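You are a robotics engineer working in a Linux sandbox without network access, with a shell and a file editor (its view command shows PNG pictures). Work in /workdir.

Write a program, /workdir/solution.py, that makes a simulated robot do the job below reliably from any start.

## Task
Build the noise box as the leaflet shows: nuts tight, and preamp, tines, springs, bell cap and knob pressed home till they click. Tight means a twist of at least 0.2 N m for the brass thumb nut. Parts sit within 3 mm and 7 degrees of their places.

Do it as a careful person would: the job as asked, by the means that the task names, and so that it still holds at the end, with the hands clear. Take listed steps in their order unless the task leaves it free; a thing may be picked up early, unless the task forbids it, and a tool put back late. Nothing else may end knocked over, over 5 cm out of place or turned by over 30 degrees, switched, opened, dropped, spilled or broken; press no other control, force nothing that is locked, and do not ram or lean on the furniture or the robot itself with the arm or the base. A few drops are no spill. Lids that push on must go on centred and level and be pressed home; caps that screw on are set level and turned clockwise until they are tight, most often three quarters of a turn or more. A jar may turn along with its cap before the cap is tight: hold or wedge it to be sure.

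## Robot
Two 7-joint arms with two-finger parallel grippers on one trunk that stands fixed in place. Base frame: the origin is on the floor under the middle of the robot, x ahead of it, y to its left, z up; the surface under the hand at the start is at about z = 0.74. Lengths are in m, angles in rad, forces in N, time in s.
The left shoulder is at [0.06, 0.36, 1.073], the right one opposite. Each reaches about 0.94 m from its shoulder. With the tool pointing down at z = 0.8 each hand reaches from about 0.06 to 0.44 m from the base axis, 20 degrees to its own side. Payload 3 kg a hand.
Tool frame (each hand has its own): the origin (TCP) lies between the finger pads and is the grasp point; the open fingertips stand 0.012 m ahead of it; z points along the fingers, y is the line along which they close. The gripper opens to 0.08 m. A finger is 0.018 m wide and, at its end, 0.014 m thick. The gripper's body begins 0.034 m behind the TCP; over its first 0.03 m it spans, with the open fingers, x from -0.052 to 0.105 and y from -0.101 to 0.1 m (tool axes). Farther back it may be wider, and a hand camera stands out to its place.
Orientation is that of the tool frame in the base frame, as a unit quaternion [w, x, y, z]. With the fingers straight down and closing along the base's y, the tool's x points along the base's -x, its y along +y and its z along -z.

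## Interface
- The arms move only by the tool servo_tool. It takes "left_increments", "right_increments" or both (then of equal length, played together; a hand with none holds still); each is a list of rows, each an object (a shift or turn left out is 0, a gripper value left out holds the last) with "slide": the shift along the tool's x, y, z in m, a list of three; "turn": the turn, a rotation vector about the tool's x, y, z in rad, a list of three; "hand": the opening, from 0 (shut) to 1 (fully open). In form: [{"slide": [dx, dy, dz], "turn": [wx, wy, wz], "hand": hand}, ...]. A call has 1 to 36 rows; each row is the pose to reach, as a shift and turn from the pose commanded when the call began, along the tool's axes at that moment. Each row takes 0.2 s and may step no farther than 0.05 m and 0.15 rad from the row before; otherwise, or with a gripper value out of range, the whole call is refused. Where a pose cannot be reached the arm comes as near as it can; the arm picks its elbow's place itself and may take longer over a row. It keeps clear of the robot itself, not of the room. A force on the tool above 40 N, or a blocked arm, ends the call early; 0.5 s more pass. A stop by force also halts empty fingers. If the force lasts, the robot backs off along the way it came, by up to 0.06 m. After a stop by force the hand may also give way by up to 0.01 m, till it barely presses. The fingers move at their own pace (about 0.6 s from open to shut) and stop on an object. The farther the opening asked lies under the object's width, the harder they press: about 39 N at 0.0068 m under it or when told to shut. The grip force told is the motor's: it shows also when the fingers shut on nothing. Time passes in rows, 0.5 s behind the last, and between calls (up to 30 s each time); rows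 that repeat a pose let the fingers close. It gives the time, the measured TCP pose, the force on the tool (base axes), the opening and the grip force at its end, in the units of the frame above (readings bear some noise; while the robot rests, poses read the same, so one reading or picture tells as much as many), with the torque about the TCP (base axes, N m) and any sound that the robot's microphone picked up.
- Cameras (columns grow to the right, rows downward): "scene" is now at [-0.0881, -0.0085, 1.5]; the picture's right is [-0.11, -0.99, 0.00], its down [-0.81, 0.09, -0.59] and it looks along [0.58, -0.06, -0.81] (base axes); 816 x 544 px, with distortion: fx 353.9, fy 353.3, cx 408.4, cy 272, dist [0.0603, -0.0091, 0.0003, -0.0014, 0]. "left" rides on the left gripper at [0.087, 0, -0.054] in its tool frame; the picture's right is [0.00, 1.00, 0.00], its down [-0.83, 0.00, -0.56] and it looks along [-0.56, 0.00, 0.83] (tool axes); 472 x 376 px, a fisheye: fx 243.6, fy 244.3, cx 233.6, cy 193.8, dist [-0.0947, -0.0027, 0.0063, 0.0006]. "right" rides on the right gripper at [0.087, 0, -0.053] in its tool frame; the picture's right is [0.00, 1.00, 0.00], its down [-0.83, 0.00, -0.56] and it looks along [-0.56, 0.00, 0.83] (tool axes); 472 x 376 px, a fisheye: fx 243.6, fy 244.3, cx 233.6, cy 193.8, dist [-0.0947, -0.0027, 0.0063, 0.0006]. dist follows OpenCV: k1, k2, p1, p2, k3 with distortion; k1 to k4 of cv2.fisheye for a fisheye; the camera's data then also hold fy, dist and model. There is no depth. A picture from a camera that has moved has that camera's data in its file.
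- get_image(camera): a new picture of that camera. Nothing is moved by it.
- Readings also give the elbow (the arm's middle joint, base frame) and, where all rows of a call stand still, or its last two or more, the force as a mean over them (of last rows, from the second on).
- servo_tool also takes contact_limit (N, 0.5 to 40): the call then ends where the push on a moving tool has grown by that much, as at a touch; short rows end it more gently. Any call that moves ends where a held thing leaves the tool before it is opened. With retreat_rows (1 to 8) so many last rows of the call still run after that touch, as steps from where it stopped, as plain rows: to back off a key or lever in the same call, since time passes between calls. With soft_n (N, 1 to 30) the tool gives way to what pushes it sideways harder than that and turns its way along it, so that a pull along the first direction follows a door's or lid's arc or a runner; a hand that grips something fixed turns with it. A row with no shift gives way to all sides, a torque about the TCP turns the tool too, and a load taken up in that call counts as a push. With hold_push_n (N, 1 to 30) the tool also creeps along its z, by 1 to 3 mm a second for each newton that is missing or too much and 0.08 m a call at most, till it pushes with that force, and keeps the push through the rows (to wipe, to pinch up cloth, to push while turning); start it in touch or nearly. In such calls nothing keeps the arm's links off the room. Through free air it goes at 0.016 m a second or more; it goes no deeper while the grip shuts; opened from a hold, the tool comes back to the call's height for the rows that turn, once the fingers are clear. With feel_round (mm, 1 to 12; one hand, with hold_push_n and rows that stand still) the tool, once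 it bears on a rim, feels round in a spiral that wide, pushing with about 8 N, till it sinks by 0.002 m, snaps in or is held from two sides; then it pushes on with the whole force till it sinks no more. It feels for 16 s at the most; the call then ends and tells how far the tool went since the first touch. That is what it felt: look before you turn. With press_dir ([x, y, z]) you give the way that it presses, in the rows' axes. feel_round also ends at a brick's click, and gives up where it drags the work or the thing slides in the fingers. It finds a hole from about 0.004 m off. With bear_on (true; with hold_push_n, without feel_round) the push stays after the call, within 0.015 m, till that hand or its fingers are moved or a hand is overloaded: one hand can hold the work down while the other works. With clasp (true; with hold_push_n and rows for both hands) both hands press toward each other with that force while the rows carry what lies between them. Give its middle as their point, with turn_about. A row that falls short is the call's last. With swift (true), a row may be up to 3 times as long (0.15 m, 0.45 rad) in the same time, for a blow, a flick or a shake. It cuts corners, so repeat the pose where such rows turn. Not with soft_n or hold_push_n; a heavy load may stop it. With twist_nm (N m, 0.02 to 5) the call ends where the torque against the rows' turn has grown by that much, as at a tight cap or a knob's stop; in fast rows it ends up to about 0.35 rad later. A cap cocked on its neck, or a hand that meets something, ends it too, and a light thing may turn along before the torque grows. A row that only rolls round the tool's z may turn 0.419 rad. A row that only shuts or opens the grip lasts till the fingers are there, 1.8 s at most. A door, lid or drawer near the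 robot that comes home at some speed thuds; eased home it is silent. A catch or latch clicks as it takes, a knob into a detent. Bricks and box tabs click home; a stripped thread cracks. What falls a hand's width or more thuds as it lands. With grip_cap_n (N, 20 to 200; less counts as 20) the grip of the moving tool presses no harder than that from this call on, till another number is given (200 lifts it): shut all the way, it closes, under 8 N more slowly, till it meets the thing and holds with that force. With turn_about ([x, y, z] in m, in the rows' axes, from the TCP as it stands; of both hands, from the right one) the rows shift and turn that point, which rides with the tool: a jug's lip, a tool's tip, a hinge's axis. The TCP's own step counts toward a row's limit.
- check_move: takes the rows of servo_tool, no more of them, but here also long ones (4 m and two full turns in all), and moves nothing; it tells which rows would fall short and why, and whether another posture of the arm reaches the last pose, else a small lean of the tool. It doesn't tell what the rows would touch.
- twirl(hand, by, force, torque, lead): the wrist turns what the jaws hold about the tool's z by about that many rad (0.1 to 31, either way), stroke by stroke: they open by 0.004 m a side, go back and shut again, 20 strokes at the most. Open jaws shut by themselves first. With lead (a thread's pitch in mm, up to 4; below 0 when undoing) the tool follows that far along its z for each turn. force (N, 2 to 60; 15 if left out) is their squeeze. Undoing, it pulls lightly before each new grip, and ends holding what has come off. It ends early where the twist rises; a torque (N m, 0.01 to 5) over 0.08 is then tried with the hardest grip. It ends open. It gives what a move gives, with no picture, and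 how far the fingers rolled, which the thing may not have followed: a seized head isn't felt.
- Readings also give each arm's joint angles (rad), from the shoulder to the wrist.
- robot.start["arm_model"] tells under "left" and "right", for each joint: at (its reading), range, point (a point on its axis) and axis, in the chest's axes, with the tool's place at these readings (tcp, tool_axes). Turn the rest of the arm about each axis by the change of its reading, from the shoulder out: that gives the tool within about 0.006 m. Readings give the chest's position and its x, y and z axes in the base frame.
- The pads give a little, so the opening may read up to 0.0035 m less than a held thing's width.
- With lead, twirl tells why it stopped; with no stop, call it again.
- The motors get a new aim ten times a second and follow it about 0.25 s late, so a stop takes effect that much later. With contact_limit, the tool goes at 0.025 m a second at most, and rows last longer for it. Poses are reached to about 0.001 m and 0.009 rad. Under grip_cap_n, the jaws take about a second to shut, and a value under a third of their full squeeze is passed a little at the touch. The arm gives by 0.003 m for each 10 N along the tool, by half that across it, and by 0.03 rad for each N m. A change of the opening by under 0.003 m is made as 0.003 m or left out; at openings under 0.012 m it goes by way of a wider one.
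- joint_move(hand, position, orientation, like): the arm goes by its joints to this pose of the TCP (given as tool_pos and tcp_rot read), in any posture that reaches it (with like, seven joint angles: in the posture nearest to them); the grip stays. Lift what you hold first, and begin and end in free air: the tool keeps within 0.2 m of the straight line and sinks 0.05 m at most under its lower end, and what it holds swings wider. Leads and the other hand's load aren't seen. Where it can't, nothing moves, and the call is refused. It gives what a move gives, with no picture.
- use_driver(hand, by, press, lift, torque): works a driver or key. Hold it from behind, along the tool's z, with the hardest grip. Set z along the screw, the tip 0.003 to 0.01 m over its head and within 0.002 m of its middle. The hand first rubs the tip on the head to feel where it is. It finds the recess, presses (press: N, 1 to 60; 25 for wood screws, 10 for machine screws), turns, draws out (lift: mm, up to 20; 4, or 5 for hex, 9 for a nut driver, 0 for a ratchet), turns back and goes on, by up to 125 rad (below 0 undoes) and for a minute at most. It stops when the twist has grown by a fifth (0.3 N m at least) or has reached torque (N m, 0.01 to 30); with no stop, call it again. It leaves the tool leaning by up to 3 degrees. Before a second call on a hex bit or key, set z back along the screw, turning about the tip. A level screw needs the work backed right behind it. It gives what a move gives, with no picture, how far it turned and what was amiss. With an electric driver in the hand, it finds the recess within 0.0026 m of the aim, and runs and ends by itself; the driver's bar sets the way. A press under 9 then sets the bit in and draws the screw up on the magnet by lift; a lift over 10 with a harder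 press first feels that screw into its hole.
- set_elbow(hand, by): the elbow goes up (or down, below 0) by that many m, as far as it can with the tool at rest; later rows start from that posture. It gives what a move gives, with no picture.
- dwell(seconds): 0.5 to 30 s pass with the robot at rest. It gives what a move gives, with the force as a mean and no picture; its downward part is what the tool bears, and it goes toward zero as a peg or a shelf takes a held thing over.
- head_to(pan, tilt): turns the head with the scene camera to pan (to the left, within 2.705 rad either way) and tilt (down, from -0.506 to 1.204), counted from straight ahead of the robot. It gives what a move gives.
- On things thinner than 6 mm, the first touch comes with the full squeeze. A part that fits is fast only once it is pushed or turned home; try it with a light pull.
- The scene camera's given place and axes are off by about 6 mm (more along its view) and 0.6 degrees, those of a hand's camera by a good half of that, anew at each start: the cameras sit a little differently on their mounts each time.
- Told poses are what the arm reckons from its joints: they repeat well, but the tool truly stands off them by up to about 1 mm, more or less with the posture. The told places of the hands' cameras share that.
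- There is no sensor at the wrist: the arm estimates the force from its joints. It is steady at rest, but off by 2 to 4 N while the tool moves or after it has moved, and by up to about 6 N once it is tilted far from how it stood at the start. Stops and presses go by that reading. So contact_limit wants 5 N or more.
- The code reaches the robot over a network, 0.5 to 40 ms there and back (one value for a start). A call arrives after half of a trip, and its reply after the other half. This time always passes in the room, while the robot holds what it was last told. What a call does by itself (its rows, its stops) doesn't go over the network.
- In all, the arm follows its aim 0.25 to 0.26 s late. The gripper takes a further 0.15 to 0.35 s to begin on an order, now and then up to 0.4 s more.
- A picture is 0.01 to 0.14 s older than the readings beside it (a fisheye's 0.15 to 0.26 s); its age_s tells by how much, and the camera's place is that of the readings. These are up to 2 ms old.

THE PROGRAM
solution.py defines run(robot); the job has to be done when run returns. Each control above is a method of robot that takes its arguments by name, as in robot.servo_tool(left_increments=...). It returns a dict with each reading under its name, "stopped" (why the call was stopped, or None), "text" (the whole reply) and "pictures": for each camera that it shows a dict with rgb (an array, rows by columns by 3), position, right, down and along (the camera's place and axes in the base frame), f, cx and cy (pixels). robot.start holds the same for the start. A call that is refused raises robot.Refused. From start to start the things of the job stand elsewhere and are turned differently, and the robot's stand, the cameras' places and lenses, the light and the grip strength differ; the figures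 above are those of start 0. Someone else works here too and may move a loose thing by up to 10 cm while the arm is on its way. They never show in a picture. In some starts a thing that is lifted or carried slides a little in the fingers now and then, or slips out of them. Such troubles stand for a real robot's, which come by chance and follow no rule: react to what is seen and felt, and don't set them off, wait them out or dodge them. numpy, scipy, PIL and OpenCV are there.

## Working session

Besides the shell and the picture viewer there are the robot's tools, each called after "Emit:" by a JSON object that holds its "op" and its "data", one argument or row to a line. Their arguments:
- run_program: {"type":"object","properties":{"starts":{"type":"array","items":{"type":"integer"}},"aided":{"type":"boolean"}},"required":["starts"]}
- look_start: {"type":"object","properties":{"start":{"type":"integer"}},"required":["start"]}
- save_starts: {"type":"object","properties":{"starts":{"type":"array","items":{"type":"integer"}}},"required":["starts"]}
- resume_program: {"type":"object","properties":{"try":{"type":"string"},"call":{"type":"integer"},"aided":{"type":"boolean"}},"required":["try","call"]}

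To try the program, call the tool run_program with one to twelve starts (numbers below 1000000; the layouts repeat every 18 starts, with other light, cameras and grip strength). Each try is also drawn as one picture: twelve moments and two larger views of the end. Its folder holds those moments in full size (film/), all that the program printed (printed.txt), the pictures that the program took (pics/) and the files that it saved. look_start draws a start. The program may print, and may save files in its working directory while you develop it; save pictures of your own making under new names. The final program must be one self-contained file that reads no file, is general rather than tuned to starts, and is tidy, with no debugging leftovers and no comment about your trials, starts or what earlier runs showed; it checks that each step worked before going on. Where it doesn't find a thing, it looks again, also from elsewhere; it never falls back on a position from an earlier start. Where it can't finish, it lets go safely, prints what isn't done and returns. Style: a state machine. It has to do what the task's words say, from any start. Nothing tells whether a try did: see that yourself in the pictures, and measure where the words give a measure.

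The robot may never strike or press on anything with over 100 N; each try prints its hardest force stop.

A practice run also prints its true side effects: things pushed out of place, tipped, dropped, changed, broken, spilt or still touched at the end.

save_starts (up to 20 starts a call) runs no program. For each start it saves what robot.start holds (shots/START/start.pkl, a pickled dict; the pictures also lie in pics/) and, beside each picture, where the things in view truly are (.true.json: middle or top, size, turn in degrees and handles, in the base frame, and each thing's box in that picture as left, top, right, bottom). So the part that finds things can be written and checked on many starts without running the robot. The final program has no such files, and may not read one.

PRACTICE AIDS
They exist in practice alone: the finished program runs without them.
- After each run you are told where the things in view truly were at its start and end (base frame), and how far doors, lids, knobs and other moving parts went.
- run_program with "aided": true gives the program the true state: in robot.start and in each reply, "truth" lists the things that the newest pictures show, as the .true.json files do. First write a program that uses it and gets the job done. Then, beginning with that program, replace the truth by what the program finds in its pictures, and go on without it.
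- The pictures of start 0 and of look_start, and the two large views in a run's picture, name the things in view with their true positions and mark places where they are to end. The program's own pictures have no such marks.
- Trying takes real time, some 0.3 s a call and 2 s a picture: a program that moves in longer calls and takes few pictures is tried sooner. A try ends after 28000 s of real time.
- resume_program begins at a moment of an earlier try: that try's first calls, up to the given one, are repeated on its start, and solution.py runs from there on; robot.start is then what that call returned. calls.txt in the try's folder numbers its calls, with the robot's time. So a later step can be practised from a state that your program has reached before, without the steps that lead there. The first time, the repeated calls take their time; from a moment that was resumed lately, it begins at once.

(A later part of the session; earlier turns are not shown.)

```bash
cd /workdir && cat dev/src/30_view.py dev/src/40_fit.py
```

```text
# ------------------------------------------------------------------------------------- pictures

EYE = MM * np.array([87.0, 0.0, -54.0])
MAT_BLUE = np.array([80, 110, 143], np.float32)
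ANY_HUE = (-90, 400)
PAINTS = {  # ranges of hue, saturation and value in a balanced picture
    "mat": ((203, 218), (0.3, 0.62), (50, 400)),
    "wood": ((25, 40), (0.16, 0.54), (105, 400)),
    "walnut": ((-15, 27), (0.13, 0.6), (25, 175)),
    "brass": ((34, 62), (0.38, 1.1), (35, 400)),
    "copper": ((8, 28), (0.45, 1.1), (35, 400)),
    "teal": ((171, 199), (0.27, 1.1), (35, 400)),
    "red": ((-14, 13), (0.48, 1.1), (45, 400)),
    "orange": ((15, 29), (0.53, 1.1), (60, 400)),
    "yellow": ((38, 62), (0.5, 1.1), (100, 400)),
    "green": ((85, 169), (0.3, 1.1), (35, 400)),
    "blue": ((219, 246), (0.3, 1.1), (50, 400)),
    "purple": ((252, 312), (0.24, 1.1), (45, 400)),
    "black": (ANY_HUE, (-0.1, 1.1), (-20, 72)),
    "steel": (ANY_HUE, (-0.1, 0.27), (55, 400)),
    "white": (ANY_HUE, (-0.1, 0.24), (165, 900)),
    "paper": (ANY_HUE, (-0.1, 0.2), (110, 900)),
}


def finger_corners(opening):
    """Boxes round the parts of the two fingers, as corners in the tool frame."""
    inner = opening / 2 / MM
    sections = [(12, 9, inner, inner + 14), (-7, 9, inner, inner + 14),
                (-22, 10.5, inner + 3, inner + 27), (-34, 10.5, inner + 3, inner + 27)]
    rings = [MM * np.array([[x, y, z] for x in (-half, half) for y in (near, far)])
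             for z, half, near, far in sections]
    return [np.vstack(pair) * [1, side, 1] for pair in zip(rings, rings[1:]) for side in (-1, 1)]


class Mount:
    """How a camera truly sits, as seen from where it is said to sit, and its colour gains."""

    def __init__(self):
        self.offset, self.gain = np.zeros(6), np.ones(3, np.float32)


class View:
    """One picture with its camera model and the mask of the pixels that show the room."""

    def __init__(self, picture, mount, tool=None, opening=0.0):
        axes = np.array([picture["right"], picture["down"], picture["along"]]).T
        self.told, self.mount, self.tool = pose(nearest_rotation(axes), picture["position"]), mount, tool
        self.focal = np.array([picture["f"], picture.get("fy", picture["f"])])
        self.middle = np.array([picture["cx"], picture["cy"]])
        self.dist, self.fisheye = picture["dist"], picture["model"] == "fisheye"
        self.image = cv2.GaussianBlur(np.asarray(picture["rgb"], np.float32), (0, 0), 0.6)
        self.mask = np.ones(self.image.shape[:2], np.float32)
        if tool is not None:
            self.mask_gripper(opening)
        self.balance()

    @property
    def pose(self):
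        return self.told @ displacement(self.mount.offset)

    def mask_gripper(self, opening):
        v, u = np.indices(self.mask.shape)
        off = np.stack([u, v], -1) - self.middle
        self.mask[np.linalg.norm(off / self.focal, axis=-1) > 0.92] = 0
        edge = self.project(apply(self.tool, MM * np.array([[22, y, -33] for y in span(-105, 105, 10)])))
        self.mask[v > np.interp(u, *edge[np.argsort(edge[:, 0])].T) - 6] = 0
        for corners in finger_corners(opening):
            outline = cv2.convexHull(self.project(apply(self.tool, corners)).round().astype(np.int32))
            cv2.fillConvexPoly(self.mask, outline, 0)
        self.mask = cv2.erode(self.mask, np.ones((5, 5)), borderValue=0)

    def balance(self):
        """Evens out light and colour cast by the blue of the mat."""
        red, green, blue = np.moveaxis(self.image, -1, 0)
        on_mat = (self.mask > 0) & (blue > 1.35 * red) & (blue > 1.12 * green) & (blue > 45)
        if on_mat.mean() > 0.02:
            self.mount.gain = MAT_BLUE / np.median(self.image[on_mat], 0)
        self.image *= self.mount.gain

    def image_for(self, paint):
        return self.unshaded if paint in ("white", "steel", "black") else self.image

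    def unshaded(self):
        """The picture with wide shadows lightened."""
        light = cv2.medianBlur(self.image[::4, ::4].max(2).clip(1, 255).astype(np.uint8), 25)
        gain = cv2.GaussianBlur((150 / light).clip(1, 2).astype(np.float32), (0, 0), 3)
        return self.image * cv2.resize(gain, self.mask.shape[::-1])[..., None]

    def layers(self, pixels, paints, blur):
        """At the pixels: the blurred picture, and likewise the mask and two paints' likeness."""
        size = np.array(self.mask.shape[::-1])
        flat = pixels.reshape(-1, 2)[::7]
        low = np.clip(flat.min(0) - 3 * blur - 4, 0, size - 8).astype(int)
        high = np.clip(flat.max(0) + 3 * blur + 5, low + 8, size).astype(int)
        window = np.s_[low[1]:high[1], low[0]:high[0]]
        image = self.image_for(paints[0])[window]
        planes = cv2.merge([self.mask[window], likeness(image, paints[0]), likeness(image, paints[-1])])
        return [sample(cv2.GaussianBlur(layer, (0, 0), blur), pixels - low) for layer in (image, planes)]

    def pixels(self, points):
        """Pixels of points that are given in the camera's frame."""
        x, y, z = np.moveaxis(points, -1, 0)
        k = self.dist
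        if self.fisheye:
            r = np.hypot(x, y) + 1e-9
            angle = np.arctan2(r, z)
            s = angle * angle
            scale = angle * (1 + s * (k[0] + s * (k[1] + s * (k[2] + s * k[3])))) / r
            u, v = x * scale, y * scale
        else:
            x, y = (np.clip(c / np.maximum(z, MM), -1.6, 1.6) for c in (x, y))
            s = x * x + y * y
            scale = 1 + s * (k[0] + s * (k[1] + s * k[4]))
            u = x * scale + 2 * k[2] * x * y + k[3] * (s + 2 * x * x)
            v = y * scale + 2 * k[3] * x * y + k[2] * (s + 2 * y * y)
        return np.stack([u, v], -1) * self.focal + self.middle

    def project(self, points):
        return self.pixels(apply(inverse(self.pose), points))

    def shows(self, points):
        return sample(self.mask, self.project(points)[None])[0] > 0.99


def likeness(image, paint):
    """For each pixel, how well it matches a paint, from 0 to 1."""
    if paint == "odd":  # anything that stands out from its background
        return np.minimum(gap(image, cv2.medianBlur(image.clip(0, 255).astype(np.uint8), 81)) / 70, 1)
    hue, saturation, value = cv2.split(cv2.cvtColor(image, cv2.COLOR_RGB2HSV))
    hue[hue > 320] -= 360
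    match = 0.5
    for plane, (low, high), softness in zip((hue, saturation, value), PAINTS[paint], (6, 0.12, 30)):
        match = np.minimum(match, np.minimum(plane - low, high - plane) / softness)
    return np.maximum(match + 0.5, 0)


def sample(image, pixels, method=cv2.INTER_LINEAR):
    return cv2.remap(image, pixels.astype(np.float32), None, method)


# -------------------------------------------------------------------------------------- fitting

def leeway(shifts, turns):
    """Standard deviations of a pose, from millimetres and degrees."""
    return np.concatenate([MM * np.ones(3) * shifts, DEG * np.ones(3) * turns])


def hidden(points, eye, body, depth):
    """Which points lie behind the body, as seen from the eye."""
    sight = unit(eye - points)
    nearest = ((body.centre - points) * sight).sum(1)
    near = gap(points + np.maximum(nearest, 0)[:, None] * sight, body.centre) < body.shape.radius + 2 * MM
    steps = np.arange(-1, 1, 1.5 * MM / body.shape.radius) * body.shape.radius
    steps = np.maximum(nearest[near, None] + steps, 1.5 * MM)
    rays = points[near, None] + sight[near, None] * steps[..., None]
    near[near] = body.shape.depth(apply(inverse(body.pose), rays)).max(1) > depth
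    return near


def edge_samples(body, view, others):
    """The edge samples that a view shows: points, ways across and shades in the body's frame."""
    eye = place(view.pose)
    points, across, shown, _ = (a[0] for a in body.shape.edges(apply(inverse(body.pose), eye[None])))
    seen = apply(body.pose, points)
    shown &= view.shows(seen)
    for blocker in [body] + [other for other in others if other is not body]:
        shown[shown] = ~hidden(seen[shown], eye, blocker, 0.3 * MM if blocker is body else -1.2 * MM)
    return points[shown], across[shown], body.shape.shades[shown]


def find_edges(view, pixels, normals, shades, reach):
    """How far along each normal the picture has an edge, and how clear it is from 0 to 1."""
    offsets = np.arange(-reach - 1.25, reach + 1.3, 0.5)
    line = pixels[:, None] + normals[:, None] * offsets[:, None]
    beside = normals[:, None, ::-1] * [1, -1]
    profile = sum(sample(view.image, line + side * beside, cv2.INTER_CUBIC) for side in (-0.9, 0, 0.9)) / 3
    change = profile[:, :-3] - profile[:, 3:]
    strength = np.where(shades[:, None] == 0, gap(change, 0), shades[:, None] * change.sum(-1) / 1.7)
    before, here, after = strength[:, :-2], strength[:, 1:-1], strength[:, 2:]
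    offsets = offsets[1:-4] + 0.75
    merit = np.where((here >= before) & (here >= after), np.sqrt(np.maximum(here, 0)), 0)
    best = np.arange(len(pixels)), (merit * np.exp(-0.6 * (offsets / reach) ** 2)).argmax(1)
    fine = 0.25 * (before - after)[best] / np.minimum((before - 2 * here + after)[best], -1e-3)
    return offsets[best[1]] + np.clip(fine, -0.5, 0.5), merit[best] ** 4 / (merit[best] ** 4 + 150)


def refine(body, views, spread, frame=None, others=(), reaches=(3, 2, 1.5, 1.5), calibrate=False):
    """Moves a body till its edges lie on those in the views; returns the share that was found.

    The body may stray from its pose by about spread, along and about the axes of frame. Each of
    several views has a little play; with calibrate their common mount is fitted as well.
    """
    frame = body.frame if frame is None else frame
    rest, mount = inverse(frame) @ body.pose, views[0].mount
    cameras = [view.told if calibrate else view.pose for view in views]
    play = leeway(0.3, 0.1) if len(views) > 1 else leeway(0.001, 0.001)
    spread = np.array([spread, leeway(4, 0.25) if calibrate else leeway(0.001, 0.001)] + [play] * len(views))
    x, share = np.zeros_like(spread), 0.0
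    x[1] = calibrate * mount.offset
    nudges = 1e-5 * np.vstack([np.zeros(12), np.eye(12)])
    for number, reach in enumerate(reaches):
        if number % 3 == 0:
            samples = [edge_samples(body, view, others) for view in views]
        rows = []
        for k, (view, camera, (points, across, shades)) in enumerate(zip(views, cameras, samples), 2):
            if len(points):
                eyes = camera @ displacement(x[1] + x[k] + nudges[:, 6:])
                relative = inverse(eyes) @ frame @ displacement(x[0] + nudges[:, :6]) @ rest
                pixels = view.pixels(apply(relative, points))
                normals = unit(view.pixels(apply(relative[0], points + 0.1 * MM * across)) - pixels[0])
                slopes = ((pixels[1:] - pixels[0]) * normals).sum(-1).T / 1e-5
                J = np.zeros((len(points), *x.shape))
                J[:, 0], J[:, 1], J[:, k] = slopes[:, :6], slopes[:, 6:], slopes[:, 6:]
                rows.append((J.reshape(len(J), -1), *find_edges(view, pixels[0], normals, shades, reach)))
        if not rows:
            return 0.0
        J, miss, weight = (np.concatenate(column) for column in zip(*rows))
        stiffness, step = spread.ravel() ** -2.0, np.zeros(x.size)
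        for _ in range(5):
            trust = 2 * weight / (1 + ((miss - J @ step) / (0.3 * reach)) ** 2) / max(1.0, reach / 2) ** 2
            step = np.linalg.solve(J.T * trust @ J + np.diag(stiffness), J.T * trust @ miss - stiffness * x.ravel())
        x += step.reshape(x.shape)
        share = np.sum(weight * (np.abs(miss - J @ step) < 0.8)) / max(len(miss), 25)
        body.pose = frame @ displacement(x[0]) @ rest
        if calibrate:
            mount.offset = x[1].copy()
    return share
```

```bash
cd /workdir && cat dev/src/42_search.py dev/src/50_terrain.py dev/src/52_kinds.py
```

```text
def resemblance(shape, poses, views, width):
    """How well each pose explains the views, from contrast and colour on both sides of its edges."""
    total, count, paints = 0.0, 1e-6, shape.paints + 1
    for view in views:
        relative = (inverse(view.pose) @ poses).astype(np.float32)
        points, across, shown, outline = shape.edges(place(inverse(relative)).astype(np.float32))
        blur = 0.4 * width * view.focal[0] / np.median(gap(apply(relative, shape.centre[None]), 0))
        sides = np.concatenate([points - width * across, points + width * across], 1)
        image, planes = view.layers(view.pixels(apply(relative, sides)), shape.colours, blur)
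        (inner, outer), (inside, outside) = np.split(image, 2, 1), np.split(planes, 2, 1)
        contrast = gap(inner, outer)
        paint = (inside - 0.7 * outside)[:, np.arange(len(paints)), paints]
        weight = shown * np.where(outline, 1.0, 0.4)
        seen = weight * inside[..., 0] * outside[..., 0]
        total += (seen * (contrast / (contrast + 35) + outline * paint)).sum(1)
        count += np.maximum(seen.sum(1), 0.6 * weight.sum(1))
    return total / count


def climb(shape, poses, views, width, freedom, middle, oddness=lambda poses: 0.0):
    """Improves the likeliest of many poses by ever smaller random steps about middle; best first."""
    sketch = shape.sketch()
    merit = resemblance(sketch, poses, views, width) - oddness(poses)
    for keep, scale in ((24, 1.0), (16, 0.75), (10, 0.55), (6, 0.4), (4, 0.25)):
        poses = poses[np.argsort(-merit)[:keep]]
        steps = DICE.normal(size=(len(poses), 240 // keep, 6)) * freedom * scale
        steps *= DICE.random(steps.shape) < 0.6
        steps[:, 0] = 0
        trials = (poses[:, None] @ middle @ displacement(steps) @ inverse(middle)).reshape(-1, 4, 4)
        merit = resemblance(sketch, trials, views, max(width * scale, 1.3 * MM)) - oddness(trials)
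        best = merit.reshape(len(poses), -1).argmax(1) + np.arange(len(poses)) * steps.shape[1]
        poses, merit = trials[best], merit[best]
    return poses[np.argsort(-merit)]


def upright_print(lines, shade, body, views):
    """How much better the lettering on a body's top reads as it is than turned half round."""
    sheet, top = np.zeros((96, 176), np.float32), body.shape.cloud[:, 2].max()
    for text, left, right, low, high in lines:
        ink = cv2.putText(np.zeros((90, 600), np.uint8), text, (10, 60), cv2.FONT_HERSHEY_SIMPLEX, 1.5, 255, 7)
        x, y, w, h = cv2.boundingRect(ink)
        box = sheet[round(48 - 4 * high):round(48 - 4 * low), round(88 + 4 * left):round(88 + 4 * right)]
        box[:] = cv2.resize(ink[y:y + h, x:x + w], box.shape[::-1], interpolation=cv2.INTER_AREA)
    sheet = cv2.GaussianBlur(sheet, (0, 0), 2.5)
    pattern = shade * (sheet - sheet[::-1, ::-1]).ravel()
    y, x = grid(47.5 - np.arange(96), np.arange(176) - 87.5)
    points = apply(body.pose, np.stack([x * MM / 4, y * MM / 4, top + 0 * x], 1))
    return sum(sample(view.image, view.project(points)[None])[0, :, 0] @ pattern / np.abs(pattern).sum()
               for view in views if view.shows(points[pattern != 0]).all())


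def faces(body, views, points):
    """The colours at points on a body's underside (-1) or top (1), in each view that faces them."""
    for view, side in itertools.product(views, (-1, 1)):
        seen = apply(body.pose, points + (1 + side) * body.shape.centre[2] * Z)
        if side * body.pose[:3, 2] @ unit(place(view.pose) - seen[0]) > 0.35 and view.shows(seen).all():
            yield side, sample(view.image, view.project(seen)[None])[0]


def pattern_on_top(body, views):
    """Positive if the top shows a pattern of colours, or the underside is plain."""
    hull = body.shape.hull
    points = 0.8 * hull[hull[:, 2] < hull[:, 2].min() + 0.1 * MM]
    return sum(side * (gap(colours.std(0), 0) / gap(colours.mean(0), 0) - 0.07) for side, colours in faces(body, views, points))


def bore_below(body, views):
    """Positive if the dark bore shows on the underside, or is missing from the top."""
    rim, total = cylinder(5.5, 0, 0).rim(3 * MM)[0], 0.0
    for side, colours in faces(body, views, np.vstack([rim, rim / 5])):
        ring, middle = np.median(colours.sum(1).reshape(2, -1), 1) + 1
        total += side * (middle / ring - 0.8)
    return total


# -------------------------------------------------------------------------------------- terrain

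TABLE, MAT_THICKNESS = 0.74, 9 * MM


class Terrain:
    """A height map of the bench and of the bodies on it, widened by margins on demand."""

    CELL, COARSE, CORNER, SIZE = 2 * MM, 4, (-0.1, -1.0), (640, 920)

    def __init__(self, height, mat):
        self.height, self.mat, self.widened = height, mat, {0: height}

    @classmethod
    def bench(cls, mat, explored):
        """The table round the mat, with room for all that is not yet explored, and walls."""
        ahead, left = (cls.CORNER[k] + (np.arange(cls.SIZE[k]) + 0.5) * cls.CELL - mat[k, 3] for k in (0, 1))
        x, y = (ahead[:, None] * mat[0, k] + left * mat[1, k] for k in (0, 1))
        height = mat[2, 3] - MAT_THICKNESS * ((np.abs(x) > 0.4) | (np.abs(y) > 0.16))
        if not explored:
            height += (np.abs(x) < 0.6) * np.maximum(0.13 * (y > -0.2), np.minimum(2.2 * (y - 0.2), 0.28))
        return cls((height + 2.0 * ((x > 0.62) | (y > 0.5))).astype(np.float32), mat)

    def plus(self, clouds):
        height = self.height.copy()
        for cloud in clouds:
            cloud = cloud[np.argsort(cloud[:, 2])]
            cell = self.cells(cloud)
            height[cell] = np.maximum(height[cell], cloud[:, 2])
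        return Terrain(height, self.mat)

    def cells(self, points, step=1):
        return tuple(np.clip(((points[..., k] - self.CORNER[k]) / self.CELL).astype(int), 0, self.SIZE[k] - 1) // step
                     for k in (0, 1))

    def above(self, points, margin):
        """Heights of the points over the highest thing within margin millimetres of each."""
        step = self.COARSE if margin > 12 else 1
        if margin not in self.widened:
            height = self.height.reshape(self.SIZE[0] // step, step, -1, step).max((1, 3))
            reach = round(margin * MM / self.CELL / step)
            disc = np.hypot(*(np.indices((2 * reach + 1,) * 2) - reach)) < reach + 0.45
            self.widened[margin] = cv2.dilate(height, disc.astype(np.uint8))
        return points[..., 2] - self.widened[margin][self.cells(points, step)]

    def in_sight(self, eyes, target, start):
        """Whether nothing stands between each eye and the target, from start away from it."""
        steps = np.arange(start, start + 0.14, 3 * MM)
        rays = target + unit(eyes - target)[:, None] * steps[:, None]
        return self.above(rays, 4).min(1) > 0

    def room(self, balls):
        """The least gap that an arm's balls leave to the terrain and to the ledge on the right wall."""
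        short = (np.array([0.425, -0.35, 0.655]) - apply(inverse(self.mat), balls)) * [1, -1, 1]
        gaps = [gap(short.clip(0), 0) - Kinematics.RADII - 0.016]
        gaps += [self.above(balls[:, 6:12], margin) - height * MM for margin, height in ((40, 75), (64, 63), (72, 39))]
        return np.hstack(gaps).min(1)

    def crowding(self, tools, closed, opened):
        """How hemmed in the hand is at each pose as its fingers move; infinite where it collides."""
        cost = np.where(tools[:, 2, 2] < -0.5, 0.0, np.inf)
        fingers = np.vstack([solid.skin(7 * MM) for solid in finger_solids(closed, opened)])
        tests = ((fingers[fingers[:, 2] > 0.011], [(2, 2, np.inf)]), (PALM_POINTS[::11], [(4, 4, np.inf)]),
                 (fingers, [(2, 2, np.inf), (4, 3, 0.4), (6, 3.5, 0.25), (10, 3.5, 0.1)]),
                 (PALM_POINTS, [(4, 4, np.inf), (8, 7, 0.5), (12, 12, 0.25), (24, 12, 0.1)]))
        for points, limits in tests:
            free = np.flatnonzero(cost < np.inf)
            for batch in np.array_split(free, 1 + len(free) * len(points) // 50000):
                placed = apply(tools[batch].astype(np.float32), points.astype(np.float32))
                for margin, height, penalty in reversed(limits):
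                    near = self.above(placed, margin).min(1, initial=1) < height * MM
                    batch, placed = batch[near], placed[near]
                    cost[batch] += penalty
        return cost


def finger_solids(closed, opened):
    """The room that the fingers take as they move between two openings, in the tool frame."""
    solids = []
    for half, inset, thickness, low, high in ((9, 0, 14, -8, 12), (10, 3, 21, -20, -13), (10, 3, 27, -32, -21)):
        near, far = closed / 2 / MM + inset, opened / 2 / MM + thickness
        solids += [Solid((half, (far - near) / 2), low, high, (0, side * (far + near) / 2)) for side in (-1, 1)]
    return solids


PALM = [Solid((22, 101), -44, -34), Solid((32, 101), -100, -46), Solid((14, 21), -80, -47, (-38, 0)),
        Solid((19, 14), -80, -56, (49, 0)), Solid((21, 24), -90, -45, (89, 0)), cylinder(52, -150, -100)]
PALM_POINTS = np.vstack([solid.skin(step * MM) for solid, step in zip(PALM, (10, 14, 10, 10, 10, 22))])
HAND_HULL = np.vstack([solid.skin(24 * MM) for solid in (
    Solid((32, 101), -100, -34), Solid((81, 24), -90, -45, (29, 0)), Solid((9, 48), -20, 12))])


# ---------------------------------------------------------------------------------------- parts

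@dataclass
class Hold:
    """Where the pads may press, in millimetres: across a width along y, and between two heights.

    That holds in each of the frames, with the tool swung about y by any of the pitches, in degrees.
    A hold with a cost is a makeshift.
    """

    width: float
    low: float
    high: float
    frames: tuple = (np.eye(4),)
    pitches: range = range(-180, 180, 10)
    cost: float = 0.0


@dataclass(eq=False)
class Kind:
    """A kind of thing: its shape, how to spot it, how it tends to lie and how to hold it.

    A sign is a patch of some paints, size wide and seen at some height over the ground; it marks
    the point that lies height up the thing's axis. The thing leans by up to lean degrees, and is
    stable up to tipping degrees. Standing, it is raised over the ground within a range. Its twin is
    a pose that looks alike; a tell is a test that comes out negative if another pose is the true one.
    """

    name: str
    shape: Shape
    signs: list
    height: float
    size: float
    holds: tuple = ()
    count: int = 1
    lean: float = 50.0
    tipping: float = 28.0
    raised: tuple = (0, 0)
    round: bool = True
    tumbles: bool = True
    twin: np.ndarray = None
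    tells: tuple = ()


def mirrored(axis, height=0.0):
    return along(Z, height * MM) @ turn(axis, math.pi) @ along(Z, -height * MM)


def lettering(shade, *lines):
    return functools.partial(upright_print, lines, shade), mirrored(Z)


CROSSWISE, LENGTHWISE = (tuple(turn(Z, np.array([yaw, yaw + 180]) * DEG)) for yaw in (0, 90))
BY_THE_BRIDGE = Hold(18, 2, 18, tuple(along(Y, 10 * MM) @ CROSSWISE), range(-30, 31, 10))
END_TO_END = Hold(59, -8, 8, tuple(along(Z, 29.5 * MM) @ turn(X, 90 * DEG) @ CROSSWISE), range(1))
CASE = Kind("case", case_shape(), [("walnut", 30)], 25, 150, lean=0, round=False, tumbles=False, twin=mirrored(Z))
BOARD = Kind("soundboard", board_shape(), [("wood", "walnut", 10)], 0, 190, (BY_THE_BRIDGE,),
             lean=12, tipping=3, raised=(0, 9), round=False, tumbles=False, twin=mirrored(Z))
BELL = Kind("bell", bell_shape(), [("copper", 10)], 12, 44, (Hold(47.8, 0, 16),), lean=35)
PREAMP = Kind("preamp", preamp_shape(), [("green", 10)], 12, 36,
              (Hold(44, 0, 19, CROSSWISE), Hold(30, 0, 19, LENGTHWISE)), round=False, twin=mirrored(Z),
              tells=((pattern_on_top, mirrored(X, 9.5)), lettering(1, ("PRE", -9, 8.8, 1.6, 8.4), ("AMP", -10, 10, -8.3, -1.6)),))
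PUCK = Kind("microphone puck", puck_shape(), [("teal", 10)], 14, 44, (Hold(36, 0, 23),),
            tells=((pattern_on_top, mirrored(X, 12)),))
BATTERY = Kind("battery", battery_shape(), [("black", "yellow", 10)], 12, 44,
               (Hold(26, 0, 17, CROSSWISE), Hold(49, 0, 17, LENGTHWISE)), round=False, twin=mirrored(Z),
               tells=((pattern_on_top, mirrored(X, 8.5)),
                      lettering(-1, ("Ionbury", -18.5, 6, -3.3, 3.2), ("9 V", 8.5, 18.6, -1.8, 3.2)),))
TINE = [Kind(f"{colour} tine", tine_shape(colour), [(colour, 30), (colour, 10)], 28, 16,
             (Hold(5, length - 24, length), Hold(5, 44, 64, pitches=range(-50, -37, 2), cost=2),
              Hold(14.6, 16, 40, pitches=range(-130, 131, 10), cost=2)),
             lean=0, tipping=-1, raised=(3, 3)) for colour, length in TINES.items()]
NUT = Kind("thumb nut", nut_shape(), [("brass", 10)], 9, 24, (Hold(25, 4, 14),), 4, lean=65, twin=mirrored(X, 9))
KNOB = Kind("knob", knob_shape(), [("black", 10)], 10, 24, (Hold(24, 0, 15),),
            tells=((bore_below, mirrored(X, 8.5)),))
SPRING = Kind("spring", spring_shape(), [("black", 10), ("steel", 30)], 7, 19, (Hold(17.4, 30, 59), END_TO_END), 3,
              lean=0, tipping=3)
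CAP = Kind("bell cap", cap_shape(), [("white", 10)], 9, 16, (Hold(16, 0, 15),),
           twin=mirrored(X, 8.75), tells=((bore_below, mirrored(X, 8.75)),))
LOOSE = [BOARD, BELL, PREAMP, PUCK, BATTERY, *TINE, NUT, KNOB, SPRING, CAP]
MAT, MAT_PRINT, LEAFLET = mat_shape(), Solid((45, 9), -9, 12, (-346, -149)), leaflet_shape()
```

```bash
cd /workdir && cat dev/src/55_survey.py dev/src/60_arm.py
```

```text
# ---------------------------------------------------------------------------------------- world

SURE, LIKELY, PLAUSIBLE, IN_SIGHT = 1.6, 1.4, 1.15, 0.4


class Chart:
    """Views laid onto the table round a frame, to spot things by their colours."""

    CELL = 2.5 * MM

    def __init__(self, views, frame, x, y, ground=None):
        across, away = np.meshgrid(np.arange(*x, self.CELL), np.arange(*y, self.CELL))
        self.points, self.views, self.sheets = apply(frame, np.dstack([across, away, 0 * away])), views, {}
        if ground is not None:
            self.points[..., 2] -= ground.above(self.points, 0)

    def lay(self, height):
        """Each view with its pixels and their weights, at that height over the chart."""
        if height not in self.sheets:
            points, self.sheets[height] = self.points + height * Z, []
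            for view in self.views:
                pixels, eye = view.project(points).astype(np.float32), place(view.pose)
                weight = sample(view.mask, pixels) * (eye[2] - points[..., 2]) ** 5 / gap(points, eye) ** 7
                self.sheets[height].append((view, pixels, weight.astype(np.float32)))
        return self.sheets[height]

    def likeness(self, paint, height, known=()):
        """A paint's likeness, averaged over the views, leaving out the known bodies."""
        total, weights = 0.0, 1e-3
        for view, pixels, weight in self.lay(height):
            match = likeness(view.image_for(paint), paint)
            for body in known:
                tips = body.shape.tips - body.shape.centre
                outline = view.project(apply(body.frame, tips + 2.5 * MM * unit(tips)))
                cv2.fillConvexPoly(match, cv2.convexHull(outline.round().astype(np.int32)), 0)
            total, weights = total + weight * sample(match, pixels), weights + weight
        return total / weights

    def spot(self, kind, signs, known, count):
        """Where signs of a kind show most strongly."""
        seeds = []
        for *paints, height in signs:
            strength = 1.0
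            for paint in paints:
                match = self.likeness(paint, height * MM, known)
                narrow, wide = (cv2.GaussianBlur(match, (0, 0), k * kind.size * MM / self.CELL) for k in (0.28, 0.8))
                patch = cv2.morphologyEx(narrow, cv2.MORPH_TOPHAT, np.ones((1, kind.size + 16), np.uint8))
                strength = strength * np.minimum(narrow - wide, patch).clip(0) ** (1 / len(paints))
            for rank in range(count):
                if strength.max() > 0.03:
                    peak = self.points[np.unravel_index(strength.argmax(), strength.shape)]
                    seeds.append((rank, peak + kind.height * MM * Z))
                    strength[gap(self.points, peak) < kind.size * MM] = 0
        return [seed for _, seed in sorted(seeds, key=lambda pair: pair[0])]

    def mat(self):
        """The pose of the mat, x to the right and y away, or None if too little of it shows."""
        blue = cv2.morphologyEx((self.likeness("mat", 0.0) > 0.4).astype(np.uint8), cv2.MORPH_OPEN, np.ones((7, 7)))
        _, labels, stats, _ = cv2.connectedComponentsWithStats(blue)
        patches = 1 + np.flatnonzero(stats[1:, cv2.CC_STAT_AREA] * self.CELL ** 2 > 0.01)
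        points = self.points[np.isin(labels, patches)]
        if len(points) * self.CELL ** 2 < 0.08:
            return None
        middle, (length, width), angle = cv2.minAreaRect(points[:, :2].astype(np.float32))
        angle = (angle + 90 * (width > length)) % 180 - 180
        return shift([*middle, points[0, 2]]) @ turn(Z, angle * DEG) if max(length, width) > 0.7 else None


def best_views(point, views, bodies, count=3):
    """The views that show a point from nearby and with nothing in between."""
    clear = [view for view in views if view.shows(point[None])[0]
             and not any(hidden(point[None], place(view.pose), body, 0)[0] for body in bodies)]
    return sorted(clear, key=lambda view: gap(place(view.pose), point))[:count]


class Finder:
    """Finds how a thing of some kind lies on the ground."""

    def __init__(self, kind, ground, views, others=()):
        self.kind, self.shape, self.ground, self.views, self.others = kind, kind.shape, ground, views, others

    def footing(self, poses):
        """How high each pose floats over where it would rest, and whether the ground is flat there."""
        tips = apply(poses, self.shape.tips)
        clearance = self.ground.above(tips, 0)
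        low, high = MM * np.multiply.outer(self.kind.raised, tilt(poses) < 45 * DEG)
        lowest = clearance.min(-1)
        flat = np.ptp(tips[..., 2] - self.ground.above(tips, 4), axis=-1) + np.ptp(tips[..., 2] - clearance, axis=-1)
        return lowest - np.clip(lowest, low, high), (flat < 2 * MM) & (high == low)

    def oddness(self, poses):
        afloat, flat = self.footing(poses)
        slant = np.abs((tilt(poses) + math.pi / 4) % (math.pi / 2) - math.pi / 4) * flat
        return (0.4 * np.clip((np.abs(afloat) - MM) / (8 * MM), 0, 1) + 0.3 * np.minimum(slant / (15 * DEG), 1)
                + 0.1 * (tilt(poses) > 125 * DEG))

    def guesses(self, seed, scatter, lying, count=600):
        """Random poses on the ground with the sign near the seed: lying, or else level, leaning or upside down."""
        first, second = DICE.uniform(0, math.tau, (2, count))
        if lying:
            lean, second = math.pi / 2 + DICE.normal(0, 8 * DEG, count), second - second % (math.pi / 2)
        else:
            way = DICE.integers(0, 4 + self.kind.tumbles, count) // 2
            lean = np.choose(way, [0, self.kind.lean * DEG * DICE.random(count), math.pi])
        poses = shift(seed + DICE.normal(0, scatter, (count, 3))) @ turn(Z, first) @ turn(X, lean) @ turn(Z, second)
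        poses = poses @ along(Z, -self.kind.height * MM)
        return along(Z, -self.footing(poses)[0]) @ poses

    def likely_poses(self, seed):
        width = 2.0 * MM + 0.05 * self.shape.radius
        spin = width / self.shape.radius / DEG
        sway = min(spin, self.kind.lean + 90 * self.kind.tumbles)
        freedom = leeway([width / MM, width / MM, min(width / MM, 2.5)], [sway, sway, spin]) * 0.8
        return [climb(self.shape, self.guesses(seed, 1.2 * width, lying), self.views, width, freedom,
                      shift(self.shape.centre), self.oddness)[0] for lying in (False, self.kind.tumbles)]

    def locate(self, seed, hints=()):
        """The likeliest body with its sign near the seed, and how convincing it is."""
        best, merit = None, -np.inf
        for _ in range(3):
            poses = [*self.likely_poses(seed), *hints]
            if self.kind.twin is not None:
                poses += [guess @ self.kind.twin for guess in poses]
            best, merit = max([(best, merit)] + [self.judge(guess) for guess in poses], key=lambda pair: pair[1])
            if not 0.9 < merit < SURE:
                break
            seed, hints = place(best.pose @ along(Z, self.kind.height * MM)), ()
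        for tell, change in self.kind.tells:
            if tell(best, self.views) < 0:
                best.pose = best.pose @ change
        return best, merit

    def judge(self, guess):
        """Fits a body closely, level if it may well stand so, and tells how convincing it is."""
        free = self.fit(guess, leeway(3, 5))
        if tilt(free[0].pose) > 40 * DEG or self.kind is BOARD:
            return free
        level = shift(free[0].centre) @ turn(Z, heading(free[0].pose)) @ shift(-self.shape.centre)
        level = self.fit(along(Z, -self.footing(level)[0]) @ level, leeway([3, 3, 0.5], [0.1, 0.1, 5]))
        return level if level[1] + 0.12 > free[1] or tilt(free[0].pose) < 3 * DEG else free

    def fit(self, guess, spread):
        body = Body(self.shape, guess, self.kind)
        share, poses = refine(body, self.views, spread, others=self.others), body.pose[None]
        return body, share + (resemblance(self.shape.sketch(), poses, self.views, 1.5 * MM) - self.oddness(poses))[0]


class World:
    """What is known of the bench and of the things on it."""

    def __init__(self, mat):
        self.mat, self.bench = mat, Terrain.bench(mat, explored=False)
        self.case, self.leaflet = Body(CASE.shape, mat, CASE), None
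        self.clutter, self.loose, self.fitted = [], [], []

    @property
    def assembly(self):
        return [self.case, *self.fitted]

    @property
    def host(self):
        """The part of the box that shows best."""
        return next((body for body in self.fitted if body.kind is BOARD), self.case)

    @property
    def bodies(self):
        return self.assembly + self.loose

    def bodies_but(self, body):
        return [other for other in self.bodies if other is not body]

    def ground(self):
        """What loose things may lie on."""
        return self.bench.plus(apply(body.pose, body.shape.cloud) for body in self.assembly)

    def terrain(self, without=None):
        """All that is in the way."""
        bodies = [body for body in [self.leaflet, *self.bodies] if body not in (None, without)]
        return self.bench.plus([apply(body.pose, body.shape.cloud) for body in bodies] + self.clutter)

    def chart(self, views, ground=None):
        return Chart(views, self.mat, (-0.58, 0.58), (-0.188, 0.29), ground)

    def find_box(self, views, count=2500):
        """Finds the box anew, wherever it stands on the mat."""
        host = self.host
        spots = apply(self.mat, DICE.uniform([-0.25, -0.12, 0], [0.25, 0.12, 0], (count, 3)))
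        spots[:, 2] = host.pose[2, 3]
        poses = shift(spots) @ turn(Z, heading(host.pose) + DICE.uniform(-30, 30, count) * DEG)
        for width in (12, 4):
            freedom = leeway([width, width, 2], [0, 0, width / 3])
            poses = climb(host.shape, poses, views, width * MM, freedom, np.eye(4))
        self.move_box(shift([*poses[0, :2, 3], host.pose[2, 3]]) @ turn(Z, heading(poses[0])))

    def move_box(self, host_pose):
        change = host_pose @ inverse(self.host.pose)
        for body in self.assembly:
            body.pose = change @ body.pose

    def explore(self, views):
        """Measures the mat, the leaflet, the loose things and the rack and battens."""
        level = along(Z, self.case.pose[2, 3] - self.mat[2, 3]) @ self.mat
        seen = Chart(views, level, (-0.5, 0.5), (-0.24, 0.24)).mat()
        mat = Body(MAT, level if seen is None else seen)
        refine(mat, views, leeway([5, 5, 0.1], [0.02, 0.02, 1]), others=[self.case], reaches=(4, 3, 2, 1.5))
        self.mat, self.bench = mat.pose, Terrain.bench(mat.pose, explored=True)
        self.find_leaflet(views)
        self.find(LOOSE, views, self.bench, [self.case])
        chart = Chart(views, self.mat, (-0.395, 0.395), (-0.155, 0.155))
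        wood = (chart.likeness("wood", 12 * MM, self.bodies) > 0.3).astype(np.uint8)
        points = chart.points[cv2.morphologyEx(wood, cv2.MORPH_OPEN, np.ones((2, 2))) > 0]
        self.clutter.append(points + 18 * MM * Z)

    def find_leaflet(self, views):
        lean, count, found = turn(X, 60 * DEG), 1500, []
        likely = apply(self.mat @ along(Y, 0.27) @ lean, LEAFLET.hull[::200])
        views = sorted(views, key=lambda view: -view.shows(likely).sum())[:4]
        for _ in range(4):
            feet = DICE.uniform([-0.12, 0.2, -MAT_THICKNESS], [0.12, 0.38, -MAT_THICKNESS], (count, 3))
            poses = self.mat @ shift(feet) @ turn(Z, DICE.uniform(-25, 25, count) * DEG) @ lean
            found.append(climb(LEAFLET, poses, views, 9 * MM, leeway([14, 8, 0], [0, 0, 2.5]), inverse(lean))[0])
        merits = resemblance(LEAFLET, np.array(found), views, 4 * MM)
        self.leaflet = Body(LEAFLET, found[merits.argmax()])

    def track(self, views, carried=()):
        """Follows the box, which may slide, with all that it bears; returns the share that was found."""
        host, others = self.host, [*self.bodies_but(self.host), *carried]

        def fit(guess):
            seen, spread = Body(host.shape, guess), leeway([4, 4, 0.1], [0.02, 0.02, 2])
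            return refine(seen, views, spread, None, others, (7, 5, 3, 2, 1.5, 1.5)), seen.pose

        share, found = fit(host.pose)
        if share < 0.62:
            freedom = leeway([4, 4, 0], [0, 0, 1.7])
            guesses = host.pose @ displacement(2 * freedom * DICE.normal(size=(600, 6)))
            rough = climb(host.shape, guesses, views, 3 * MM, freedom, np.eye(4))[0]
            again, moved = max(map(fit, rough @ along(X, MM * np.arange(-14, 15, 7))), key=lambda pair: pair[0])
            share, found = (again, moved) if again > share + 0.04 else (share, found)
        if share > IN_SIGHT:
            self.move_box(found)
        if host is not self.case:
            refine(self.case, views, leeway([0.4, 0.4, 0.02], [0.02, 0.02, 0.15]), None, [host, *others], (2, 1.5))
        return share

    def review(self, part, views):
        """Measures a part's neighbours anew, and looks for those that have gone or come."""
        ground = self.ground()
        for body in self.loose[:]:
            near = best_views(body.centre, views, self.bodies_but(body))
            if body is not part and len(near) > 1 and gap(body.centre, part.centre) < 0.1 + body.shape.radius:
                seen, merit = Finder(body.kind, ground, near, self.bodies_but(body)).judge(body.pose)
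                if merit > PLAUSIBLE:
                    body.pose = seen.pose
                elif merit < 0.8:
                    self.loose.remove(body)
                    self.find([body.kind], views, ground, self.assembly)

    def lookalikes(self):
        """The fitted parts that a loose one might be taken for."""
        return [body for body in self.fitted if body.kind is not BOARD]

    def footprint(self, board):
        """Room for the battens that the soundboard may have hidden."""
        points = apply(board.pose, board.shape.hull)
        return points * [1, 1, 0] + (self.mat[2, 3] + 9 * MM) * Z

    def missing(self, kind):
        return kind.count - sum(body.kind is kind for body in self.bodies)

    def find(self, kinds, views, ground, ignored, least=PLAUSIBLE):
        """Adds the missing things of some kinds that the views show, apart from ignored bodies."""
        chart, doubtful = self.chart(views, ground), []

        def accept(body):
            if self.missing(body.kind) and not any(overlap(body, other) for other in self.loose + ignored):
                self.loose.append(body)

        for kind, signs in [(kind, kind.signs) for kind in kinds] + [(kind, [("odd", 10)]) for kind in kinds]:
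            known = [self.leaflet, *self.loose, *ignored]
            for seed in chart.spot(kind, signs, known, self.missing(kind) + 7) if self.missing(kind) else ():
                near = best_views(seed, views, self.bodies)
                if near and self.missing(kind):
                    body, merit = Finder(kind, ground, near, self.bodies).locate(seed)
                    merit -= 0.45 * (MAT_PRINT.depth(apply(inverse(self.mat), body.centre[None]))[0] > 0)
                    merit -= 0.3 * (len(near) == 1)
                    if merit > SURE:
                        accept(body)
                    elif merit > least:
                        doubtful.append((merit, body))
        for _, body in sorted(doubtful, key=lambda pair: -pair[0]):
            accept(body)


def overlap(body, other):
    return max(b.shape.depth(apply(inverse(b.pose), apply(a.pose, a.shape.hull))).max()
               for a, b in ((body, other), (other, body))) > 2.4 * MM or gap(body.centre, other.centre) < 12 * MM


def calibrate(case, views):
    """Fits a camera's mount together with the case, taking in one view after the other."""
    for count in range(2, len(views)):
        refine(case, views[:count], leeway([10, 10, 0.1], [0.02, 0.02, 3]), reaches=(9, 6, 4), calibrate=True)
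    return refine(case, views, leeway([5, 5, 0.3], [0.02, 0.02, 2]), reaches=(7, 5, 4, 3, 2, 1.5), calibrate=True)


def fit_in_hand(part, view, touching):
    """Measures how a part sits in the fingers: it may have swung, and slid down or, if touching, aside."""
    closing = unit(view.tool[:3, 1] * [1, 1, 0])
    frame = pose(np.stack([np.cross(closing, Z), closing, Z], 1), place(view.tool @ along(Z, 5 * MM)))
    slide, swing = grid(span(-1, 1, 0.125) * (4 if touching else 12) * MM, span(-16, 16, 2) * DEG)
    poses = frame @ along(X if touching else Z, slide) @ turn(Y, swing) @ inverse(frame) @ part.pose
    moved = Body(part.shape, poses[resemblance(part.shape.sketch(), poses, [view], 1.5 * MM).argmax()])
    shifts, sway = [2, 1, 0.15] if touching else [0.8, 1, 0.8], 0.3 if tilt(part.pose) < 2 * DEG else 2
    firm = refine(part, [view], leeway(shifts, [0.3, sway, 0.5]), frame, reaches=(5, 4, 3, 2, 1.5, 1.5))
    slipped = refine(moved, [view], leeway(shifts, [0.3, 2, 0.5]), frame, reaches=(4, 3, 2, 1.5, 1.5))
    if slipped > firm + 0.2:
        part.pose = moved.pose
    return firm, slipped


# ----------------------------------------------------------------------------------------- arms

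class Arm:
    """One arm: its readings, its camera, and moves that keep clear of the terrain."""

    OPEN, STIFFNESS = 0.08, 2900.0

    def __init__(self, robot, side):
        self.robot, self.side, self.mount = robot, side, Mount()
        self.kinematics = Kinematics(robot.start, side)
        self.outward, self.refused = 1 if side == "left" else -1, []
        self.parking = np.array([0.4 if side == "left" else -0.1, -0.75, 0, 2.2, 0, 1.2, self.kinematics.rest[6]])
        self.other, self.load, self.clicked = None, np.zeros((0, 3)), False
        self.read(robot.start)
        self.last_free = self.q

    def read(self, reply):
        w, x, y, z = reply[f"{self.side}_tcp_rot"]
        self.tool = pose(Rotation.from_quat([x, y, z, w]).as_matrix(), reply[f"{self.side}_tool_pos"])
        self.q = np.array(reply[f"{self.side}_joint angles"])
        self.force = np.array(reply[f"{self.side}_contact_force"])
        self.opening, self.clock = reply[f"{self.side}_opening"], reply["clock"]
        self.stopped = reply.get("stopped") or ""
        self.clicked |= any(sound in str(reply.get("heard")) for sound in ("snap", "click"))
        self.short = any("out of reach" in key for key in reply)

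    def look(self):
        self.read(self.robot.dwell(seconds=0.5))
        picture = self.robot.get_image(camera=self.side)["pictures"][self.side]
        return View(picture, self.mount, self.tool, self.opening)

    def play(self, rows, **options):
        self.read(self.robot.servo_tool(**{f"{self.side}_increments": rows}, **options))

    def slide(self, goal, step=0.04, opening=None, **options):
        """Moves the tool in a straight line; tells whether it got there without a stop."""
        change = inverse(self.tool) @ goal
        slide, twist = place(change), rotation_vector(change[:3, :3])
        count = min(36, max(1, math.ceil(max(gap(slide, 0) / step, gap(twist, 0) / 0.14))))
        hand = {} if opening is None else {"hand": min(1.0, opening / self.OPEN)}
        self.play([{"slide": (slide * k / count).tolist(), "turn": (twist * k / count).tolist(), **hand}
                   for k in range(1, count + 1)], **options)
        return not self.stopped and not self.short

    def go(self, goal, **options):
        if not self.slide(goal, **options) and (self.stopped or gap(place(self.tool), place(goal)) > 0.005):
            raise Trouble(self.stopped or f"the {self.side} arm falls short")

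    def rise(self, height, **options):
        self.go(along(Z, height) @ self.tool, **options)

    def lower(self, height):
        """Sinks slowly by a height or till it touches."""
        if not self.slide(along(Z, -height) @ self.tool, 2 * MM, contact_limit=7) and "as was asked" not in self.stopped:
            raise Trouble(self.stopped or f"the {self.side} arm falls short")

    def press(self, force, **options):
        """Pushes straight down, and takes the push off again."""
        self.play([{"slide": [0, 0, 0]}] * 6, hold_push_n=force, press_dir=(-self.tool[2, :3]).tolist(), **options)
        if self.force[2] > 5:
            self.slide(along(Z, self.force[2] / self.STIFFNESS) @ self.tool, 5 * MM)

    @property
    def rolled(self):
        return self.kinematics.roll_sense * self.q[6]

    def roll(self, angle, opening, step=0.41, **options):
        """Sets the fingers, then turns the hand about its axis."""
        count = math.ceil(abs(angle) / step)
        turns = [{"turn": [0, 0, angle * (k + 1) / count]} for k in range(count)]
        self.play([{"hand": opening / self.OPEN}] + turns, **options)
        if self.short:
            raise Trouble(f"the {self.side} hand cannot turn that far")

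    def grip(self, opening, **options):
        self.play([{"hand": min(1.0, opening / self.OPEN)}], **options)

    def swing(self, q):
        """Goes to a posture by the joints, in stages over which the tool keeps near a straight line."""
        tools = self.kinematics.forward(np.linspace(self.q, q, 21))[0]
        goal, path = tools[-1], place(tools)
        chord = np.linspace(path[0], path[-1], 21)
        if gap(path, chord).max() > 0.15 or chord[:, 2].min() - path[:, 2].min() > 0.03:
            self.swing((self.q + q) / 2)
            return self.swing(q)
        x, y, z, w = Rotation.from_matrix(goal[:3, :3]).as_quat().tolist()
        try:
            self.read(self.robot.joint_move(hand=self.side, position=place(goal).tolist(),
                                            orientation=[w, x, y, z], like=q.tolist()))
        except self.robot.Refused:
            self.refused.append(q)
            raise
        if self.stopped:
            self.refused.append(q)
            raise Trouble(self.stopped)
        self.last_free = self.q

    def back_out(self):
        """Gets the hand up from wherever it is stuck."""
        if not self.slide(along(Z, 0.05) @ self.tool, 0.01) and "blocked" in self.stopped:
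            self.swing(self.last_free)

    @property
    def parked(self):
        return np.abs(self.q - self.parking)[:6].max() < 0.35

    def room(self, q, terrain, other):
        """The least gap between the arm's links and the robot or the terrain."""
        balls = self.kinematics.balls(q)
        room = self.kinematics.room(balls, self.other.kinematics.balls(other[None]))
        return np.minimum(room, terrain.room(balls))

    def postures(self, goals, terrain, lift=0.0):
        """The best posture for each goal that also allows a lift, and its cost."""
        kinematics, count = self.kinematics, len(goals)
        seeds = np.vstack([kinematics.seeds(goals, swivel) for swivel in (0.0, 0.8, -0.8)])
        goals = np.tile(goals, (3, 1, 1))
        q, reached = kinematics.solve(goals, seeds)
        high, lifted = kinematics.solve(along(Z, lift) @ goals, q, False, 5)
        room = np.minimum(*(self.room(k, terrain, self.other.parking) for k in (q, high)))
        cost = np.maximum(kinematics.strain(q)[0], kinematics.strain(high)[0])
        cost += 20 * np.maximum(0.03 - room, 0) + 0.04 * np.abs(q - self.q).max(1)
        cost += 2.5 * np.maximum(-self.outward * goals[:, 1, 3] - 0.15, 0)
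        cost += sum(1.5 * (np.abs(q - refused)[:, :6].max(1) < 0.4) for refused in self.refused)
        cost = np.where(reached & lifted & (room > 0), cost, np.inf).reshape(3, count)
        return q.reshape(3, count, 7)[cost.argmin(0), np.arange(count)], cost.min(0) + 0.1 * (not self.other.parked)

    def best_posture(self, goals, costs, terrain, lift=0.0):
        """The cheapest of the goals to reach: its cost, the goal and the posture."""
        keep = np.argsort(costs)[:60]
        q, strain = self.postures(goals[keep], terrain, lift)
        best = np.argmin(costs[keep] + strain)
        return costs[keep][best] + strain[best], goals[keep][best], q[best]

    def way_is_clear(self, postures, terrain, margin):
        path = np.vstack([np.linspace(a, b, 4 + int(np.abs(b - a).max() / 0.06))
                          for a, b in zip(postures, postures[1:])])
        points = apply(self.kinematics.forward(path)[0], np.vstack([HAND_HULL, self.load]))
        room = self.room(path, terrain, self.other.q)
        return terrain.above(points, margin).min() > 0.7 * margin * MM and room.min() > min(room[0], 0) - 0.006

    def raised(self, q):
        """Heights by which the tool can rise from a posture, with the postures there."""
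        heights = np.array([0, 0.03, 0.06, 0.1, 0.14, 0.2])
        goals = along(Z, heights) @ self.kinematics.forward(q[None])[0]
        high, reached = self.kinematics.solve(goals, np.tile(q, (len(heights), 1)), False, 10)
        return [(0.0, q)] + list(zip(heights[1:][reached[1:]], high[1:][reached[1:]]))

    def route(self, q, terrain):
        """The lowest clear way to a posture: the rise at first, postures to pass, and the descent."""
        high = self.kinematics.rest - [0, 0.45, 0, 0.1, 0, -0.1, 0]
        plain, detours = ([], [high], [self.parking]), (self.q + q + high) / 3 + DICE.normal(0, 0.25, (12, 1, 7))
        detours = detours.clip(self.kinematics.low + 0.3, self.kinematics.high - 0.3)
        for choices, margin in ((plain, 24), (plain, 14), (detours, 14)):
            ways = itertools.product(self.raised(self.q), choices, self.raised(q))
            for (rise, first), stations, (descent, last) in sorted(ways, key=lambda w: w[0][0] + w[2][0] + len(w[1]) / 4):
                if self.way_is_clear([first, *stations, last], terrain, margin):
                    return rise, [*stations, last], descent
        self.refused.append(q)
        raise Trouble(f"the {self.side} arm finds no way")

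    def travel(self, q, terrain, goal=None):
        """Brings the arm to a posture by a way that is clear, and the tool to the goal under it."""
        if q is not self.parking:
            self.other.park(terrain)
        rise, postures, descent = self.route(q, terrain)
        if rise:
            self.rise(rise)
        for posture in postures:
            self.swing(posture)
        if descent or goal is not None:
            self.go(along(Z, -descent) @ self.tool if goal is None else goal)

    def park(self, terrain):
        if not self.parked:
            self.travel(self.parking, terrain)
```

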